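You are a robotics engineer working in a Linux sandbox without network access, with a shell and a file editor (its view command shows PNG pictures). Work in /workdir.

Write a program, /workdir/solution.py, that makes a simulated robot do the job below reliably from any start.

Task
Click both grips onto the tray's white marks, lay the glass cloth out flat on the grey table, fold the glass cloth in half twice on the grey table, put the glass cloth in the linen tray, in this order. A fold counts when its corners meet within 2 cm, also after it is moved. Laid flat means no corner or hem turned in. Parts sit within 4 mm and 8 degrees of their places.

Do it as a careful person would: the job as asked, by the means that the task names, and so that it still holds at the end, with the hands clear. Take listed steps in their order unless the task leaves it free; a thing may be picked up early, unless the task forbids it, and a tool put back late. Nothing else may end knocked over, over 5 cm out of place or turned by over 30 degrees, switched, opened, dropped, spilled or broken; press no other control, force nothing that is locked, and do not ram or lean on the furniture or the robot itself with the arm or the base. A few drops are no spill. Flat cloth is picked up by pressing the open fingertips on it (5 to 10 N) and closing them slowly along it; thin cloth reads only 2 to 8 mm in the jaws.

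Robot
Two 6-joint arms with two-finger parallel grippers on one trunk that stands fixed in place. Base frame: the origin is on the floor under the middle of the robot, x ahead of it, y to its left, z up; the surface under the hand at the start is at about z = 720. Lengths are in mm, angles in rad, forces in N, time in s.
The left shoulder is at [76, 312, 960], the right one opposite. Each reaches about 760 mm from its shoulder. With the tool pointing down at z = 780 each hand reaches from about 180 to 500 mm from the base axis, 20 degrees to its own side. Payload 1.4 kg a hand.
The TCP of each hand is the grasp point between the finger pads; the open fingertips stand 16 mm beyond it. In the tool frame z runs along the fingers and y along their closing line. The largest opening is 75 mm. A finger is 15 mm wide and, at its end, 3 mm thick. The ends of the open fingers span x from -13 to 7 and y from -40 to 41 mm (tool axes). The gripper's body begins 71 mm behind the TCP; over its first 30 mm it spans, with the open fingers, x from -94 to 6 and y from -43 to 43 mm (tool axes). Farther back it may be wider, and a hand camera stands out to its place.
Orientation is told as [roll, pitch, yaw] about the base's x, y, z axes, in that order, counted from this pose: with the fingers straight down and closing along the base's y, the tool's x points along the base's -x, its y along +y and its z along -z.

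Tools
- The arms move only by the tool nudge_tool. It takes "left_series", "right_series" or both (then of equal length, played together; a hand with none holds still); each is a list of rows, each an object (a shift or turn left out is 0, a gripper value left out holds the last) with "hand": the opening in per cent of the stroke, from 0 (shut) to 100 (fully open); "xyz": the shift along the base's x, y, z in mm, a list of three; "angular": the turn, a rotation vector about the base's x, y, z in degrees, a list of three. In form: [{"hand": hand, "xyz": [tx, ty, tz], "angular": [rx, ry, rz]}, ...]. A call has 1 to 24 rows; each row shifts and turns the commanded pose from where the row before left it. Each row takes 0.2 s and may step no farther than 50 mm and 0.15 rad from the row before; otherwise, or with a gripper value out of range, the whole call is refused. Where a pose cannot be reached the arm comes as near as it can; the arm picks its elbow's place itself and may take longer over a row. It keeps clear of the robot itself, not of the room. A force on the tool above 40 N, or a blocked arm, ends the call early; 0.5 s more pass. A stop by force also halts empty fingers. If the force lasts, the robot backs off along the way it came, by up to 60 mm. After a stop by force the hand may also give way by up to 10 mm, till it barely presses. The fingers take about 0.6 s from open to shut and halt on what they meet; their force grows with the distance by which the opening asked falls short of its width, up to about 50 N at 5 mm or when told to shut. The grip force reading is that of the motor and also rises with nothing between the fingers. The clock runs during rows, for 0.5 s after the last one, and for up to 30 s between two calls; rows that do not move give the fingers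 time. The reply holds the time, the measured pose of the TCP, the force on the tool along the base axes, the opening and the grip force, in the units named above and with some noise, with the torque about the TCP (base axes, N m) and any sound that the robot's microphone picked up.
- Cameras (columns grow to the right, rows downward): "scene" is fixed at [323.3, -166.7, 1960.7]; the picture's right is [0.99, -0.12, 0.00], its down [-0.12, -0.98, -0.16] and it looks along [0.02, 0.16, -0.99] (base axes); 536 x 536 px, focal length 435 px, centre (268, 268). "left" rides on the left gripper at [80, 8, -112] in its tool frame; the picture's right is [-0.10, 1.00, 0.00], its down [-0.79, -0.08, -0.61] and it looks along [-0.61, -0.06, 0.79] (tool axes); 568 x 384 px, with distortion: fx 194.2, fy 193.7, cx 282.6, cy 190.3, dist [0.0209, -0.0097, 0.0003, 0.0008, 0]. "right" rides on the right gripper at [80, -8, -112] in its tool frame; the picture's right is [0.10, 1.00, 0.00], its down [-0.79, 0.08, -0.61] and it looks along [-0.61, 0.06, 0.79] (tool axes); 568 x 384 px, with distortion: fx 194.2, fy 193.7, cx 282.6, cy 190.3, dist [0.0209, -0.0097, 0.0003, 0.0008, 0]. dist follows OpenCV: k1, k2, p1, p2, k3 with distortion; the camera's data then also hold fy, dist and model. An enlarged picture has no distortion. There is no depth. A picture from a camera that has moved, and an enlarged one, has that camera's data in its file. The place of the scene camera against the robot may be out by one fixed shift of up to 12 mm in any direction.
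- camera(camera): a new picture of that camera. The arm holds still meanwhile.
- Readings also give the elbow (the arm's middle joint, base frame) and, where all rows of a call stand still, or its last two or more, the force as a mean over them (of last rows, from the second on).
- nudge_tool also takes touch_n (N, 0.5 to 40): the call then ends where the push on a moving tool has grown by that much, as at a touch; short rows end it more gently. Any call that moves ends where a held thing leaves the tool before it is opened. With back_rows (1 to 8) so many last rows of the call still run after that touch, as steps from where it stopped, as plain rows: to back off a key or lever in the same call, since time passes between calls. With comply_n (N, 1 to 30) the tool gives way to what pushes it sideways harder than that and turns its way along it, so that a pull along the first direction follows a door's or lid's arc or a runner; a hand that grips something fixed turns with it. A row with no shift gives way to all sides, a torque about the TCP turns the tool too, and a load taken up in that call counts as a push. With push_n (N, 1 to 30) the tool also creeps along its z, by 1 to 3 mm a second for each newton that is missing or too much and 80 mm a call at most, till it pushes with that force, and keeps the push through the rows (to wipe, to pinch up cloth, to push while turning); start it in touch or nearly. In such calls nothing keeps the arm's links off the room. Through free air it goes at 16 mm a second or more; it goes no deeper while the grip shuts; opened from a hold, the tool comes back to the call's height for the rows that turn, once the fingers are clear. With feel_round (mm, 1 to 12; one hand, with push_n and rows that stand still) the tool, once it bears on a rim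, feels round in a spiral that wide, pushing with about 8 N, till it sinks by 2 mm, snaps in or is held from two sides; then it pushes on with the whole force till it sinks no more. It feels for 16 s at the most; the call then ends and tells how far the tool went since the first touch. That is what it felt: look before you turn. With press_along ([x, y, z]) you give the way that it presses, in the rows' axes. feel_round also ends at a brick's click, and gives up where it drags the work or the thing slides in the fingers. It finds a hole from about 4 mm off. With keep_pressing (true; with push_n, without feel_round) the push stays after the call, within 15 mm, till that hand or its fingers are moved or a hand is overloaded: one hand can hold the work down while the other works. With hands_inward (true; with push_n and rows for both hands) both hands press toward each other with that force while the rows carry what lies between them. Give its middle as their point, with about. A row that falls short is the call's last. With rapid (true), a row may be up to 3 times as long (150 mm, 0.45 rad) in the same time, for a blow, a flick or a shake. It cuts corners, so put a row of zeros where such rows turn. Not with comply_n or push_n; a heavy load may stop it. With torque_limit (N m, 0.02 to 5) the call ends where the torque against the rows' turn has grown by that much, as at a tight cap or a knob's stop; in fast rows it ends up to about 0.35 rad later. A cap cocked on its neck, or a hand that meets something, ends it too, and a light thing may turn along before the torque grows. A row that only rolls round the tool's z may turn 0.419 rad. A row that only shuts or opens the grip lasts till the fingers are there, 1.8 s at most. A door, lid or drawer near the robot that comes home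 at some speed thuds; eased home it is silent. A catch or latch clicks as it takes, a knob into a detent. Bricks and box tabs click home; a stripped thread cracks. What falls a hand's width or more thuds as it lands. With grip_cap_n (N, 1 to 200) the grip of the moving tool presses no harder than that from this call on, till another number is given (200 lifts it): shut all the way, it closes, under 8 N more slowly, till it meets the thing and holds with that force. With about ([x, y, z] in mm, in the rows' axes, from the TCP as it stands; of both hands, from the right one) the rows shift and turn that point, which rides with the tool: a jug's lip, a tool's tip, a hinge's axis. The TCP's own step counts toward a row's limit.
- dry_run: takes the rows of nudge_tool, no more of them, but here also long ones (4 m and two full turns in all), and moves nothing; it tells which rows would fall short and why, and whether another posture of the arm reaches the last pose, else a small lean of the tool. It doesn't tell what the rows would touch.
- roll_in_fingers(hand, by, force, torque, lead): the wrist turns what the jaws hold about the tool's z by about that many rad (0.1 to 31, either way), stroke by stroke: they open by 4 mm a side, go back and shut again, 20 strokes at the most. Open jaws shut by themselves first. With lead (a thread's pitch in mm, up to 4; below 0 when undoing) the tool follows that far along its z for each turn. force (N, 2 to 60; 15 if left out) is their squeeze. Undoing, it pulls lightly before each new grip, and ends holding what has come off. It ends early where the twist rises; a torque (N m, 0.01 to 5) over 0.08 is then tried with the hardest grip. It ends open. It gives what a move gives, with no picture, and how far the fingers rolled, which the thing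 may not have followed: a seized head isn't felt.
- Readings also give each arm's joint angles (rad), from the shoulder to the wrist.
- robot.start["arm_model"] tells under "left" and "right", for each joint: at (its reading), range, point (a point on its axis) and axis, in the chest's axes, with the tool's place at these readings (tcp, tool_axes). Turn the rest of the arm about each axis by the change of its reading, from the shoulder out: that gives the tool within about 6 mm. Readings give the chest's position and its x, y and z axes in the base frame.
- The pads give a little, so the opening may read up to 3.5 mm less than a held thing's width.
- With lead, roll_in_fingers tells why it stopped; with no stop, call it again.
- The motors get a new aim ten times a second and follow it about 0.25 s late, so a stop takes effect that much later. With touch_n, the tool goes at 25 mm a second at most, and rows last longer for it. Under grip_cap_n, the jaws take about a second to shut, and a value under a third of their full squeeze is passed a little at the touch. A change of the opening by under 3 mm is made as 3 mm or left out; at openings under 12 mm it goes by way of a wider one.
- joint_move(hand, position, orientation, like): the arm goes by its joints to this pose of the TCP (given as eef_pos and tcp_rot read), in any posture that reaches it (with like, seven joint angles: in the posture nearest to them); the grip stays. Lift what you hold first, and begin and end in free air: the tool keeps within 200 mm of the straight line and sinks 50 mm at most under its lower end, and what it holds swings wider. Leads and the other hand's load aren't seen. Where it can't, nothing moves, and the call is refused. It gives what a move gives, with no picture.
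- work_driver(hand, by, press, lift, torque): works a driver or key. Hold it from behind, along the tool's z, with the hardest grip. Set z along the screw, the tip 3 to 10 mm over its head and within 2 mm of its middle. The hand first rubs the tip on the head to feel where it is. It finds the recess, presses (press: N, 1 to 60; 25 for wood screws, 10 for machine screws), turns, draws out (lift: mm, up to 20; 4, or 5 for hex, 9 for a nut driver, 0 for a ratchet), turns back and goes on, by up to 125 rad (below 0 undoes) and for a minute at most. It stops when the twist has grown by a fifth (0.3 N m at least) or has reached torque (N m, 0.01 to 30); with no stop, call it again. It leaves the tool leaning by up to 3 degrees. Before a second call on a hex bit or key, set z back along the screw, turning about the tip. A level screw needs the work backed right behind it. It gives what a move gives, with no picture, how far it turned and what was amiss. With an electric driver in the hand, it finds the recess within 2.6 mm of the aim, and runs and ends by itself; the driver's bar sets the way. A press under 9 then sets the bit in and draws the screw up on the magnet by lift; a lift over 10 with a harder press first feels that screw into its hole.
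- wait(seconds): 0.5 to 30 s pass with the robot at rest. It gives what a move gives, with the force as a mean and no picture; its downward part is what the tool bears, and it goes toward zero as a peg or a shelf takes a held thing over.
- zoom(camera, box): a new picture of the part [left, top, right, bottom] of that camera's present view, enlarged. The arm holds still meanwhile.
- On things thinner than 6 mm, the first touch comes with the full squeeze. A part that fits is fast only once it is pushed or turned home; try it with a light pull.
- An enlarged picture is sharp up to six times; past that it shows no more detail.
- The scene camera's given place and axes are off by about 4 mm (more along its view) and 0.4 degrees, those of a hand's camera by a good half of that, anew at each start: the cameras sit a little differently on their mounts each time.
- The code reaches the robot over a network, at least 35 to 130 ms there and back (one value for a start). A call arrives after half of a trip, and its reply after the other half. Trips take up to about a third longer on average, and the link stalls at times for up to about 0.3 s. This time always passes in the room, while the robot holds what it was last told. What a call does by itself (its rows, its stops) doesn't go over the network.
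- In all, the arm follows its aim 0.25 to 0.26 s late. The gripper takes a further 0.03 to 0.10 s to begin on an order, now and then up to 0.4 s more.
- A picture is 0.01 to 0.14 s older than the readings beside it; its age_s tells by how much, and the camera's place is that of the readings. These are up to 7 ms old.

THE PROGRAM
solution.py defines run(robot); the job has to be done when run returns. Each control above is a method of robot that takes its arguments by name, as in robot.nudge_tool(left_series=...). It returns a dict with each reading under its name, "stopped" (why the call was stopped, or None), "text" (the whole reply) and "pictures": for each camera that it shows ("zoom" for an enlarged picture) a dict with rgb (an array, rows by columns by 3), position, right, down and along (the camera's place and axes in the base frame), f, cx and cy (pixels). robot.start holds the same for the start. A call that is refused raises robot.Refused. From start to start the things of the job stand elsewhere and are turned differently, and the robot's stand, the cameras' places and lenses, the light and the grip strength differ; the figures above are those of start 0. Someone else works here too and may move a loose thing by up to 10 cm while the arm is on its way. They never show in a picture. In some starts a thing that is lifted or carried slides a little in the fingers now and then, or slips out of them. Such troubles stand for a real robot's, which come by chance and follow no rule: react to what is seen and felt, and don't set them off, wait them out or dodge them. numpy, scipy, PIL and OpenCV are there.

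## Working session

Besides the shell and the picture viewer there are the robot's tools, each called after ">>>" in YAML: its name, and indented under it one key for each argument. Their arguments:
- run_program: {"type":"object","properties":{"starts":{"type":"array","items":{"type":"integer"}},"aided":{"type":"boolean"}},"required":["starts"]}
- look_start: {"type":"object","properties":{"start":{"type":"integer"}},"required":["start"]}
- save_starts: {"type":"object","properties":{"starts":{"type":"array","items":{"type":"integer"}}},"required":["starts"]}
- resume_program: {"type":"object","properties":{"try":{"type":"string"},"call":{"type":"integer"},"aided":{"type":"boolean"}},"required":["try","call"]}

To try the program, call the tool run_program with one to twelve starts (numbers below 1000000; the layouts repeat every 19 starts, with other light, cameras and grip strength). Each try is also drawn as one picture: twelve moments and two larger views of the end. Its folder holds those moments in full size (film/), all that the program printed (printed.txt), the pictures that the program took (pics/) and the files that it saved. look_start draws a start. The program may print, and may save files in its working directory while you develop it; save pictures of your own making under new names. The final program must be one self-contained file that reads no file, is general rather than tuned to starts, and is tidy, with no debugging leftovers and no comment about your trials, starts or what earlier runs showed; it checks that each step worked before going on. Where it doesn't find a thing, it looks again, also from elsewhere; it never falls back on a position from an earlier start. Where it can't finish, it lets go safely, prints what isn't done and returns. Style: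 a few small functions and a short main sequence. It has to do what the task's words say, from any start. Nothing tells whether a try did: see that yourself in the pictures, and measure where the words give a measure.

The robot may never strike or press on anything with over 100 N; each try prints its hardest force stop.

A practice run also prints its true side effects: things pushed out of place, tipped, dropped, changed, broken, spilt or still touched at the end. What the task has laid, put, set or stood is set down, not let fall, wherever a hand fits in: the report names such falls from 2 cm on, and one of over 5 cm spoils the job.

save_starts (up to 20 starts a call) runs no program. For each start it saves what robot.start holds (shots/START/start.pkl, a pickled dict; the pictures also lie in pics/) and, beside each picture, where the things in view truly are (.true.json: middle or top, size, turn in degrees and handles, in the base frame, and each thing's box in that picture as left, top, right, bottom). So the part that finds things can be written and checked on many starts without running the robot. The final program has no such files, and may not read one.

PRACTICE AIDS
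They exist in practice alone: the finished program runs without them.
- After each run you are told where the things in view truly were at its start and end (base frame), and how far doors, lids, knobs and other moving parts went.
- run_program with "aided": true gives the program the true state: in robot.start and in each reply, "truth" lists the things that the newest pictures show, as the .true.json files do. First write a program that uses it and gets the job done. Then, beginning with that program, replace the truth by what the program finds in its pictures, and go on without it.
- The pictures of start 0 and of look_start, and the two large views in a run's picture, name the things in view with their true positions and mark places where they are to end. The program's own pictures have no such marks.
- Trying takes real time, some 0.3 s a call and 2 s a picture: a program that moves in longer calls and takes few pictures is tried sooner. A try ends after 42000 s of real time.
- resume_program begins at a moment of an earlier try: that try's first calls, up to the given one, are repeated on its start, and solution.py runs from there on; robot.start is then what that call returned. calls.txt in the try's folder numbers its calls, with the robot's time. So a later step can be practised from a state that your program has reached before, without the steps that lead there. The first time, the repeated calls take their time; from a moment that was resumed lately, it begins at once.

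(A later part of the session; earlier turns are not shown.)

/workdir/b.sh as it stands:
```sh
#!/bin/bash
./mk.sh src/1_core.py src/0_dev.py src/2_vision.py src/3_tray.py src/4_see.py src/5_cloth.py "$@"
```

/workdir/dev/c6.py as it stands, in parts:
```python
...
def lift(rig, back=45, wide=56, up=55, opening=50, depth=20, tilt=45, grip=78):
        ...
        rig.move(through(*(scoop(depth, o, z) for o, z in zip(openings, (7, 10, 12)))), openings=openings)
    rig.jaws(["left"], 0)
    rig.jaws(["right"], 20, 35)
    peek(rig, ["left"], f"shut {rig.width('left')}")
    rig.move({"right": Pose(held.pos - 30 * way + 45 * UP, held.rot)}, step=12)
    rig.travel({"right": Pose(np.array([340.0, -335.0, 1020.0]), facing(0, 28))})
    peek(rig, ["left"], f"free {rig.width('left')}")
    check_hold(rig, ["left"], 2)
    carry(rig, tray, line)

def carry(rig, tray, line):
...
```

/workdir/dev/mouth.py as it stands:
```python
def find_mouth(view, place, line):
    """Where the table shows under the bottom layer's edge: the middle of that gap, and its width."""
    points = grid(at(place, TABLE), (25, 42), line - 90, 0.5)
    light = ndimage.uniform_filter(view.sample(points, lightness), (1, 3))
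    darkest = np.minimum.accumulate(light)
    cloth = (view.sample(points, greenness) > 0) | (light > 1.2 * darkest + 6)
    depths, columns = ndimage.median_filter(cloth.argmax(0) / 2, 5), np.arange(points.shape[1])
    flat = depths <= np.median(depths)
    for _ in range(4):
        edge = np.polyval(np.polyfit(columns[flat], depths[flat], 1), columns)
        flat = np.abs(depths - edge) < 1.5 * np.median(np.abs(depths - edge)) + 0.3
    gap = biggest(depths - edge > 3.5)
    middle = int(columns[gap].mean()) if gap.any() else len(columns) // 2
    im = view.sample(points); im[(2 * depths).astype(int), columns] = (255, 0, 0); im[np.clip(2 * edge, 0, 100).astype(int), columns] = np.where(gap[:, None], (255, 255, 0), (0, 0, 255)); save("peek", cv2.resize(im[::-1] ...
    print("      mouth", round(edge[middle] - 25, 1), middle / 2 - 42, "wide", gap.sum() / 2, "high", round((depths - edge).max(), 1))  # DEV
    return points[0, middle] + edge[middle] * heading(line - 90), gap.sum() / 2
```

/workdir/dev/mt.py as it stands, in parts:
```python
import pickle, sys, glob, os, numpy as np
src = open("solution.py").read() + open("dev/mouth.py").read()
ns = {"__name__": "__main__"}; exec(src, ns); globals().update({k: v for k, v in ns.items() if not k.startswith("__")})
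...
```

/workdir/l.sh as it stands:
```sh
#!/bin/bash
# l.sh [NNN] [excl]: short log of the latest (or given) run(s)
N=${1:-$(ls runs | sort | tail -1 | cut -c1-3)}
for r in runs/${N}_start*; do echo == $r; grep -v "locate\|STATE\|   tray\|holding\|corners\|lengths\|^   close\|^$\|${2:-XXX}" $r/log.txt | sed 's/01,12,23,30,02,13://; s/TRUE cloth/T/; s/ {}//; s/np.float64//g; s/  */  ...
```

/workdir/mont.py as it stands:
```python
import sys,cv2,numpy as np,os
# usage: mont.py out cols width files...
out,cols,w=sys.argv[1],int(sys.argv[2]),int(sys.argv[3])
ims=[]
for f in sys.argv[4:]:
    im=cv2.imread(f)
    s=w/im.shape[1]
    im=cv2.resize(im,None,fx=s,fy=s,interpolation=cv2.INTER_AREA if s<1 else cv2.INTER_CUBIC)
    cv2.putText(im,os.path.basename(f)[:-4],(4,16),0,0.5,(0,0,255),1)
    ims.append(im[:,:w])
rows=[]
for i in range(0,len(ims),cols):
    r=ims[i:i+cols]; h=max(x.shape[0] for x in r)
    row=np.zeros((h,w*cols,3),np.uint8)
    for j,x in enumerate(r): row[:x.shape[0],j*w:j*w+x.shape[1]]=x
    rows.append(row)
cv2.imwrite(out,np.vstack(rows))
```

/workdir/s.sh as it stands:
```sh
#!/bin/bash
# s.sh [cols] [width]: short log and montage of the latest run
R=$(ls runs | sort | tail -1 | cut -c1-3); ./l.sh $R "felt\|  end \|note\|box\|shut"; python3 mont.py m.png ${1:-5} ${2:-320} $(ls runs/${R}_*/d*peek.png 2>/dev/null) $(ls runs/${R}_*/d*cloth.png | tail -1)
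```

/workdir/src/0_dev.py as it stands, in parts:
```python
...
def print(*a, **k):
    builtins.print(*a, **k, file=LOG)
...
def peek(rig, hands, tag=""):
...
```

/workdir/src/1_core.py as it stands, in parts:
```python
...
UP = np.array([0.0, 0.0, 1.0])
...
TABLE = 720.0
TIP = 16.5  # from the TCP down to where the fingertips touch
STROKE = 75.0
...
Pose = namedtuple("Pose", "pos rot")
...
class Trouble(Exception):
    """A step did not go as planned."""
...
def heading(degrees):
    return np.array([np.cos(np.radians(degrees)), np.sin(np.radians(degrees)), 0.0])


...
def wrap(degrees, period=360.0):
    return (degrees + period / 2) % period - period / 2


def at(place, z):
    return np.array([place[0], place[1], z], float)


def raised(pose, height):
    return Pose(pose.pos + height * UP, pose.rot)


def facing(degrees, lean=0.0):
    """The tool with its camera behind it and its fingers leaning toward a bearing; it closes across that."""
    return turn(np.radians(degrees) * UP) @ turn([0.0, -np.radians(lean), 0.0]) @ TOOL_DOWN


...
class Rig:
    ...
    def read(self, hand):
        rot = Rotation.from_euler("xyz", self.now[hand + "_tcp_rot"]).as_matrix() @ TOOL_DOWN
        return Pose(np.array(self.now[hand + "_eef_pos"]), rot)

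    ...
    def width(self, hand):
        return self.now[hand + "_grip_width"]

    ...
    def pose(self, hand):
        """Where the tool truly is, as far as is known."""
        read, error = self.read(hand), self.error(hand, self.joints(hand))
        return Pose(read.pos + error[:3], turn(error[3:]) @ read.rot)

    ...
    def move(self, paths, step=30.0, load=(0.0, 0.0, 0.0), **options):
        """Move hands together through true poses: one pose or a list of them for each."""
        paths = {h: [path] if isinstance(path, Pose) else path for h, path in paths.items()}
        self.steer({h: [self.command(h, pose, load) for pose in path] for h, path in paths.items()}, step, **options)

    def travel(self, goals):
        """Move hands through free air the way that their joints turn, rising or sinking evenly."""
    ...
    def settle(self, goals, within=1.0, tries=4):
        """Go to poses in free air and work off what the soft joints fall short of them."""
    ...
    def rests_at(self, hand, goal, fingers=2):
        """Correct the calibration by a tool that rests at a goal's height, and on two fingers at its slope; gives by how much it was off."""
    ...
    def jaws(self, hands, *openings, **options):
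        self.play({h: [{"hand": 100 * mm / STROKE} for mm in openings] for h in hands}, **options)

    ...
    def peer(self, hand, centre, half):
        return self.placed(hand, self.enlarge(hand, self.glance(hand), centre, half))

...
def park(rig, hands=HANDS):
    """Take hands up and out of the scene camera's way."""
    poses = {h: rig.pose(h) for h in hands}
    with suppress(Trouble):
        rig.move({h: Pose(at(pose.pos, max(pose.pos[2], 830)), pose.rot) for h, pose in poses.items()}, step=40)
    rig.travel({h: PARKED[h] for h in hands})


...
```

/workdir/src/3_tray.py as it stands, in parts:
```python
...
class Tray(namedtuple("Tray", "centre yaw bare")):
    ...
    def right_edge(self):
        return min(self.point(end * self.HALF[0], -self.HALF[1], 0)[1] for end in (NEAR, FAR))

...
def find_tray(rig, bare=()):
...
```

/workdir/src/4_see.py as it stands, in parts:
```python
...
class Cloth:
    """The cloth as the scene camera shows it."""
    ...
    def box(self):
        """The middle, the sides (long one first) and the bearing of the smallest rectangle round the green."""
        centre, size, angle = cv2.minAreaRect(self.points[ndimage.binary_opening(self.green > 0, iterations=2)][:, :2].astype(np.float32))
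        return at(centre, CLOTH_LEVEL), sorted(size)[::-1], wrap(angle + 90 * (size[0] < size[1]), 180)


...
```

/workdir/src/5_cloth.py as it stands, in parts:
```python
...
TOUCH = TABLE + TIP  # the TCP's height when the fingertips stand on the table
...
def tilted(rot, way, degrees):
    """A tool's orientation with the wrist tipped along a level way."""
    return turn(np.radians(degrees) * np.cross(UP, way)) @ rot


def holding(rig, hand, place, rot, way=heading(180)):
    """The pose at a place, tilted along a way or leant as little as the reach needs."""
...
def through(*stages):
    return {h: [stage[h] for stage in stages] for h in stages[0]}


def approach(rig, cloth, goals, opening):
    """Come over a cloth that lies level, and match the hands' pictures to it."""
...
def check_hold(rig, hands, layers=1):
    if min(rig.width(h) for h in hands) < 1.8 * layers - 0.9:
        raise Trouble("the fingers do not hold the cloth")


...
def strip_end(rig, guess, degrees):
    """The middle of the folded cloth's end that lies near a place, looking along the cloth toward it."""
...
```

View /workdir/m.png

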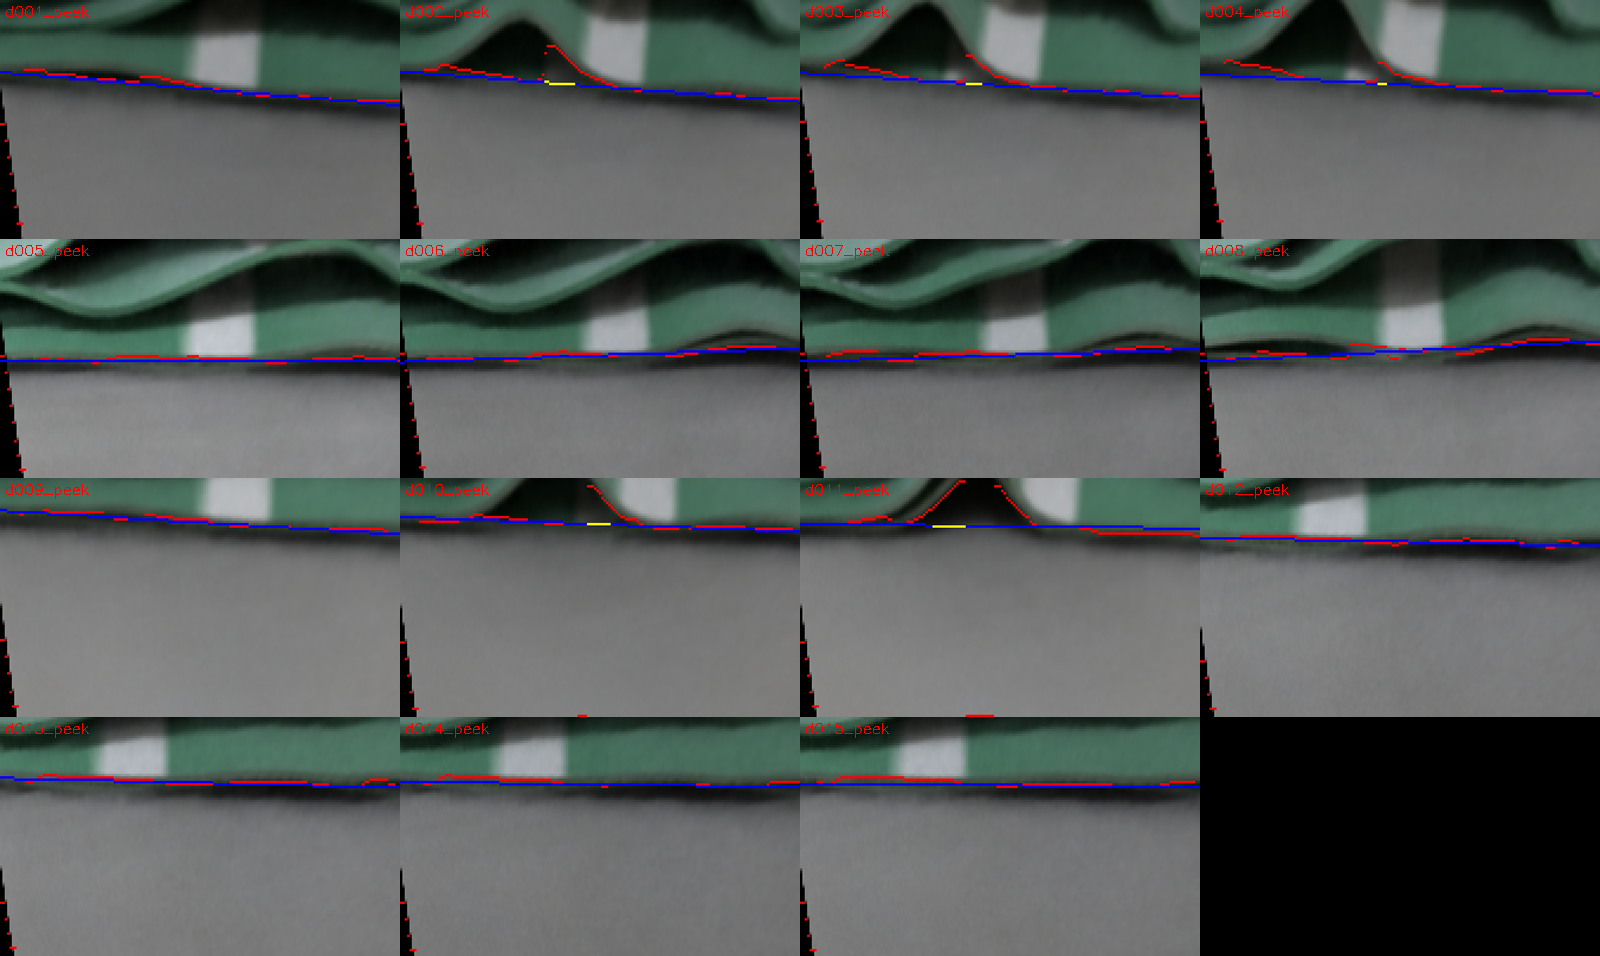

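```bash
cd /workdir && python3 - <<'E'
s=open('dev/mouth.py').read()
s=s.replace("(25, 42), line - 90","(25, 40), line - 90").replace("middle / 2 - 42","middle / 2 - 40")
s=s.replace("    depths, columns","    cloth[-1] = True\n    depths, columns")
open('dev/mouth.py','w').write(s)
open('dev/c9.py','w').write("BOX[:] = [170, 80, 410, 240]\n"+s+'''

def wedge(place, line, tilt, opening):
    rot = tilted(facing(line), heading(line + 90), tilt)
    return {"left": Pose(place - TIP * rot[:, 2] - (opening / 2 + 3) * rot[:, 1], rot)}

def slide(rig, cloth, goal):
    centre, size, line = cloth.box()
    line = wrap(line - 90, 180)
    start = holding(rig, "right", at(centre, TOUCH + 4), facing(line + 45, 10))
    approach(rig, cloth, {"right": start}, 20)
    rig.settle({"right": raised(start, 8)}, within=2, tries=2)
    rig.move({"right": raised(start, 1)}, step=8)
    rig.press({"right": start}, 6)
    rig.move({"right": holding(rig, "right", at(goal, TOUCH + 4), facing(45, 10))}, step=15, load=6 * UP)
    rig.move({"right": [raised(rig.pose("right"), height) for height in (0, 45)]}, step=12)
    park(rig, ["right"])

def stow2(rig, back=27, opening=40, tilt=52, force=15, lean=38):
    tray = find_tray(rig)
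    slide(rig, Cloth(rig), (410, tray.right_edge() - 335))
    cloth = Cloth(rig)
    centre, size, line = cloth.box()
    line = wrap(line - 90, 180)
    way, across = heading(line + 90), heading(line)
    end = strip_end(rig, centre + size[0] / 2 * way, line + 90)

    def scoop(place, inside, z, opening=opening):
        return wedge(at(place - inside * way, TABLE + z), line, tilt, opening)

    approach(rig, cloth, scoop(end + 50 * across, -25, 0), opening)
    rig.settle(scoop(end + 50 * across, -25, 8), within=2, tries=2)
    rig.press(scoop(end + 50 * across, -25, 0), 4)
    print("   rests", rig.rests_at("left", scoop(end, -25, 0)["left"], 1), rig.now["left_contact_force"])
    pin = Pose(at(end - back * way, TOUCH + 4), facing(line + 90, lean))
    approach(rig, cloth, {"right": pin}, STROKE)
    rig.settle({"right": raised(pin, 10)}, within=2)
    rig.move({"right": raised(pin, 1)}, step=8)
    roll = 0.0
    def press():
        rig.press({"right": Pose(pin.pos, tilted(pin.rot, -across, roll))}, force)
    press()
    print("   rests", rig.rests_at("right", pin, 1), rig.now["right_contact_force"])
    for narrow in 2 * (69, 63, 57, 51, 45, 51, 57, 63, 69, 75):
        for _ in range(3):
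            with suppress(Trouble):
                press()
                before, closing = rig.pose("right").pos, rig.width("right") - narrow
                rig.jaws(["right"], narrow)
                break
        drift = (rig.pose("right").pos - before) @ across
        print("   w", rig.width("right"), "drift", round(drift, 1), "roll", round(roll, 1), rig.now["right_contact_force"], rig.now["right_ft_torque"][1], (rig.pose("right").pos - pin.pos).round())
        roll += 0.5 * drift * np.sign(closing)
        mouth, wide = find_mouth(rig.peer("left", end, 45), end, line)
        if wide > 17:
            break
    else:
        raise Trouble("no arch")
    rig.move(scoop(end + 50 * across, -25, 8), step=10)
    rig.settle(scoop(mouth, -8, 4))
    rig.press(scoop(mouth, -8, 0), 3)
    peek(rig, ["left"], f"before {(rig.pose('left').pos - scoop(mouth, -8, 0)['left'].pos).round(1)}")
    rig.move(scoop(mouth, 10, 0), step=8, load=2 * UP + 2 * way)
    peek(rig, ["left"], f"in {(rig.pose('left').pos - scoop(mouth, 10, 0)['left'].pos).round(1)}")
    rig.settle(scoop(mouth, 11, 10), within=2, tries=2)
    peek(rig, ["left"], f"lifted {(rig.pose('left').pos - scoop(mouth, 11, 10)['left'].pos).round(1)}")
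    rig.settle(scoop(mouth, 24, 5), within=2, tries=2)
    peek(rig, ["left"], f"deep {(rig.pose('left').pos - scoop(mouth, 24, 5)['left'].pos).round(1)}")
    with suppress(Trouble):
        rig.jaws(["right"], *np.linspace(narrow, 70, 3)[1:])
    rig.move({"right": [raised(rig.pose("right"), 0), Pose(rig.pose("right").pos - 30 * way + 40 * UP, pin.rot)]}, step=12)
    rig.travel({"right": Pose(np.array([340.0, -335.0, 1020.0]), facing(0, 28))})
    peek(rig, ["left"], "alone")
    openings = np.linspace(opening, 10, 4)[1:]
    with suppress(Trouble):
        rig.move(through(*(scoop(mouth, 24, 7, o) for o in openings)), openings=openings)
    rig.jaws(["left"], 0)
    peek(rig, ["left"], f"shut {rig.width('left')}")
    check_hold(rig, ["left"], 2.4)
    carry(rig, tray, line)
'''+open('dev/c6.py').read().split("    carry(rig, tray, line)\n")[1])
E
./x4.py c9 "lambda rig: stow2(rig)" 110_start41:7 110_start43:6 110_start44:8 | tail -1
```

```text
built
```

>>> resume_program:
  try: "110_start43"
  call: 350
  aided: true

```text
start 43: the program ran to its end; ended at 447 s after 123 calls; force stops 0; side effects: none; picture: runs/143_start43/film.png
truly, at the start (base frame, mm): linen tray middle [447.0, 250.0, 740.0], turned -99.0 degrees; tray grip middle [401.0, 278.0, 736.0], turned -99.0 degrees; tray grip middle [493.0, 222.0, 736.0], turned -99.0 degrees; glass cloth middle [489.0, -268.0, 738.0], its own corners [[434.0, -154.0, 721.0], [576.0, -178.0, 721.0], [482.0, -300.0, 743.0], [325.0, -360.0, 722.0]], 30% lying open; grey table top [597.0, -61.0, 720.0], turned -90.0 degrees; linen tray top [447.0, 250.0, 725.0], turned -9.0 degrees
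truly, at the end (base frame, mm): linen tray middle [447.0, 253.0, 740.0], turned -99.0 degrees; tray grip middle [285.0, 277.0, 759.0], turned -99.0 degrees; tray grip middle [608.0, 228.0, 759.0], turned -99.0 degrees; glass cloth middle [429.0, -224.0, 726.0], its own corners [[380.0, -92.0, 722.0], [395.0, -95.0, 721.0], [387.0, -96.0, 728.0], [388.0, -93.0, 725.0]], 26% lying open; grey table top [597.0, -61.0, 720.0], turned -90.0 degrees; linen tray top [447.0, 253.0, 725.0], turned -9.0 degrees
FAILED Trouble('a place is out of reach')
```

```bash
cd /workdir && ./s.sh 5 360
```

```text
== runs/143_start43
 T [[343, 20, 722], [351, 19, 721], [363, 18, 732], [358, 21, 729]] 0.26 739.0 [ 8.1 16.3 6.6 16.6 22.4 10.8]
 T [[326, -102, 722], [334, -103, 721], [347, -104, 732], [342, -102, 730]] 0.27 739.0 [ 8.1 17.1 5.7 17.9 23.3 12.1]
 rests [ 5.3 -0. ] [0.2, 1.2, 5.4]
 rests [ 7.2 -0. ] [-0.2, -0.3, 17.0]
 w 69.1 drift 2.5 roll 0.0 [-1.7, -1.0, 19.3] -0.53 [ 4. 1. -1.]
 mouth 5.3 0.0 wide 0.0 high 0.9
 w 61.3 drift 2.5 roll 1.3 [-1.5, -1.5, 18.2] -0.13 [ 6. 1. -1.]
 mouth 5.6 0.0 wide 0.0 high 1.1
 w 55.8 drift -0.5 roll 2.5 [1.7, -1.7, 20.5] 0.12 [ 6. 2. -2.]
 mouth 3.2 15.5 wide 15.5 high 17.6
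 w 50.5 drift 0.0 roll 2.2 [-0.7, -1.9, 23.7] -0.16 [ 9. 5. -2.]
 mouth 2.4 18.5 wide 6.0 high 4.1
 w 43.0 drift 2.2 roll 2.2 [-0.7, -1.8, 22.4] 0.02 [11. 5. -2.]
 mouth 0.6 19.5 wide 14.5 high 5.9
 w 50.8 drift -1.0 roll 3.3 [0.2, -1.2, 22.7] 0.22 [11. 5. -3.]
 mouth 1.9 0.0 wide 0.0 high 3.1
 w 56.3 drift 0.9 roll 3.8 [0.6, -2.2, 23.4] 0.52 [11. 6. -3.]
 mouth 1.2 0.0 wide 0.0 high 2.6
 w 62.8 drift 1.0 roll 3.4 [1.8, -2.1, 21.1] 0.55 [13. 6. -3.]
 mouth -0.1 17.0 wide 8.0 high 3.7
 w 68.3 drift 1.2 roll 2.9 [0.9, -1.3, 21.2] 0.57 [15. 6. -3.]
 mouth 0.3 0.0 wide 0.0 high 3.2
 w 74.5 drift 1.2 roll 2.3 [1.1, -2.1, 20.5] 0.65 [17. 6. -3.]
 mouth 0.1 0.0 wide 0.0 high 2.8
 w 67.0 drift -0.9 roll 1.7 [-0.6, -1.5, 20.4] 0.2 [17. 7. -3.]
 mouth -1.7 17.5 wide 22.5 high 13.9
 peek before [-1.1 1.7 -0.5] [[432, -103, 748]] c0 [332 -90 722] 0-3 [-15 1 -9] 1-2 [-20 0 -11] 0-1 [-7 1 1] 3-2 [-12 0 -1]
 peek in [1.3 6.9 0.5] [[434, -116, 749]] c0 [331 -90 722] 0-3 [-15 1 -9] 1-2 [-20 0 -12] 0-1 [-7 1 1] 3-2 [-12 0 -2]
 peek lifted [-2.5 0.7 -1.1] [[430, -123, 757]] c0 [331 -90 728] 0-3 [-15 0 -4] 1-2 [-19 1 -13] 0-1 [-7 0 7] 3-2 [-11 1 -2]
 peek deep [ 2.7 2.5 -1.4] [[435, -134, 752]] c0 [340 -90 732] 0-3 [-14 1 -1] 1-2 [-20 3 -14] 0-1 [-6 0 11] 3-2 [-12 2 -2]
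 peek alone [[433, -149, 753]] c0 [341 -97 729] 0-3 [-14 3 -2] 1-2 [-17 5 -12] 0-1 [-7 1 8] 3-2 [-10 3 -2]
^^^^^^^^^^^^^^^^^^^^^^^^^^^^^^^^^^^^^^^^^^^^^^^^^^^^^^^^^^^^^^^^^^^^^^^^^^^^
 File "solution.py", line 222, in move
 self.steer({h: [self.command(h, pose, load) for pose in path] for h, path in paths.items()}, step, **options)
 ~~~~~~~~~~^^^^^^^^^^^^^^^^^^^^^^^^^^^^^^^^^^^^^^^^^^^^^^^^^^^^^^^^^^^^^^^^^^^^^^^^^^^^^^^^^^^^^^^^^^^^^^^^^^^
 File "solution.py", line 217, in steer
 self.play(rows, **options)
 ~~~~~~~~~^^^^^^^^^^^^^^^^^
 File "solution.py", line 205, in play
 raise Trouble(self.now["stopped"] or "a place is out of reach")
<run_path>.Trouble: a place is out of reach
 T [[380, -92, 722], [395, -95, 721], [387, -96, 728], [388, -93, 725]] 0.26 748.0 [15.3 10.7 4.4 8.6 10. 8.3]
```

View /workdir/m.png

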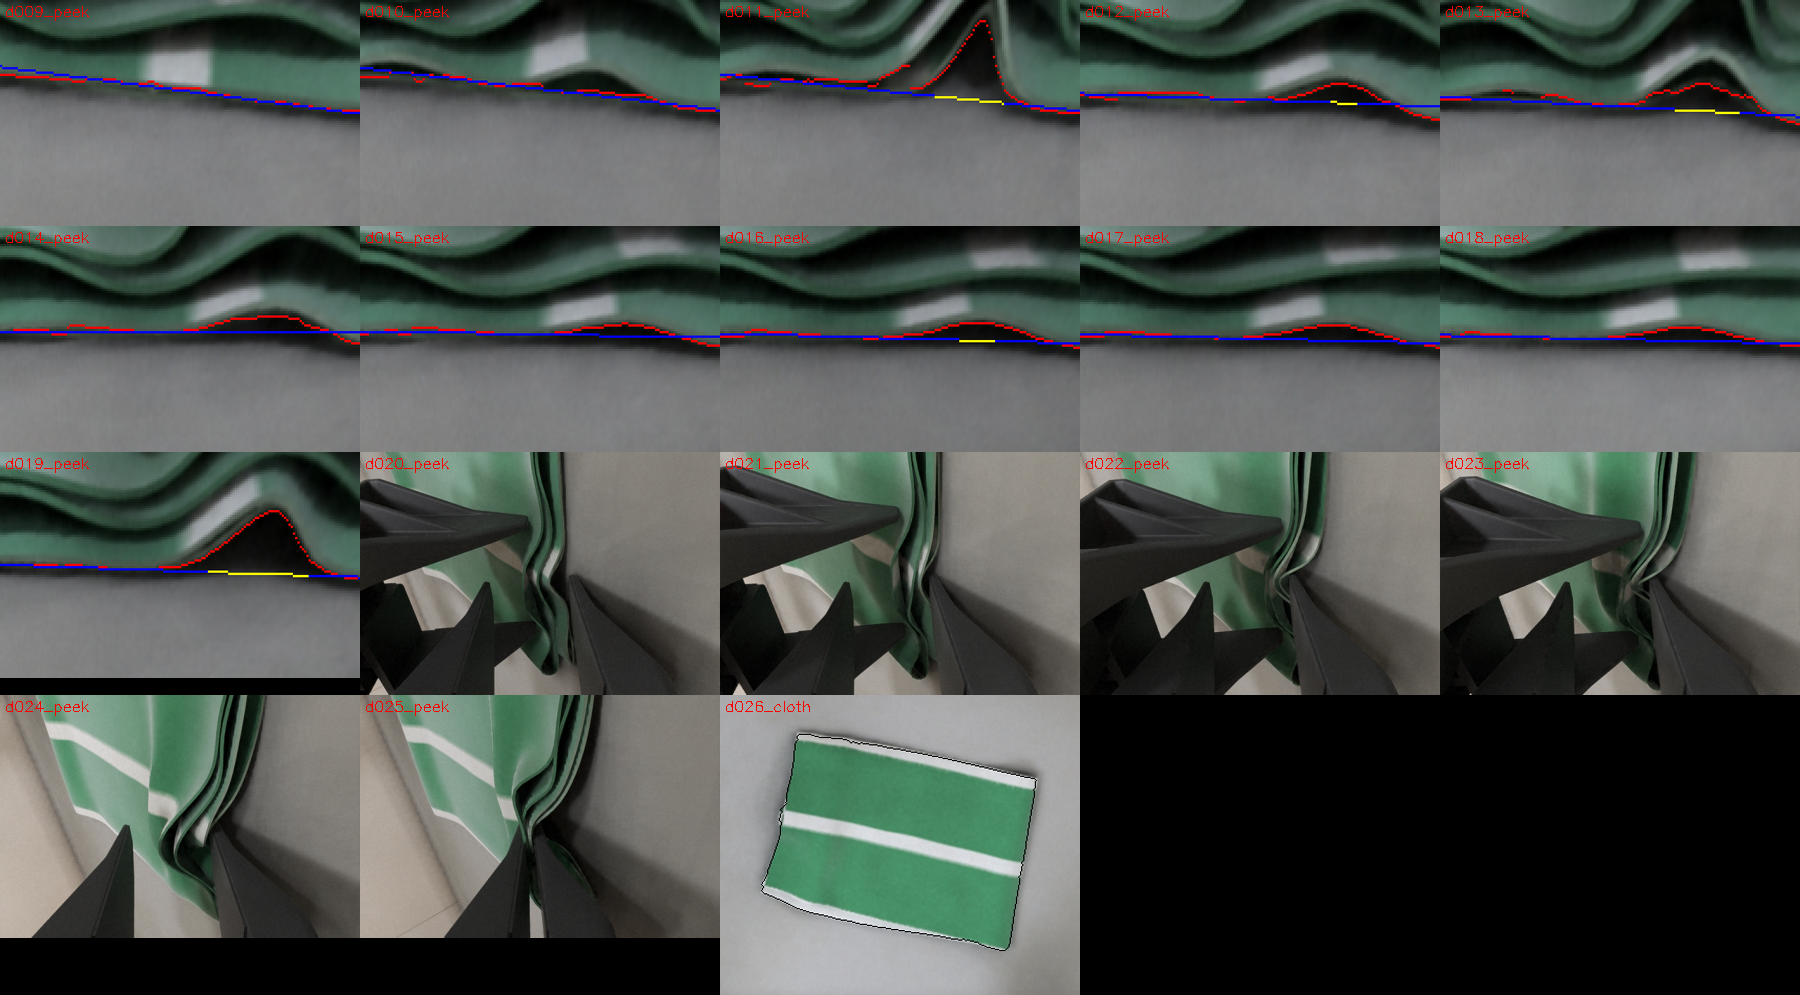

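```bash
cd /workdir && wc -l src/*.py dev/c9.py dev/c4.py
```

```text
   65 src/0_dev.py
  350 src/1_core.py
  124 src/2_vision.py
  249 src/3_tray.py
  129 src/4_see.py
  368 src/5_cloth.py
   55 src/6_main.py
  119 dev/c9.py
   60 dev/c4.py
 1519 total
```

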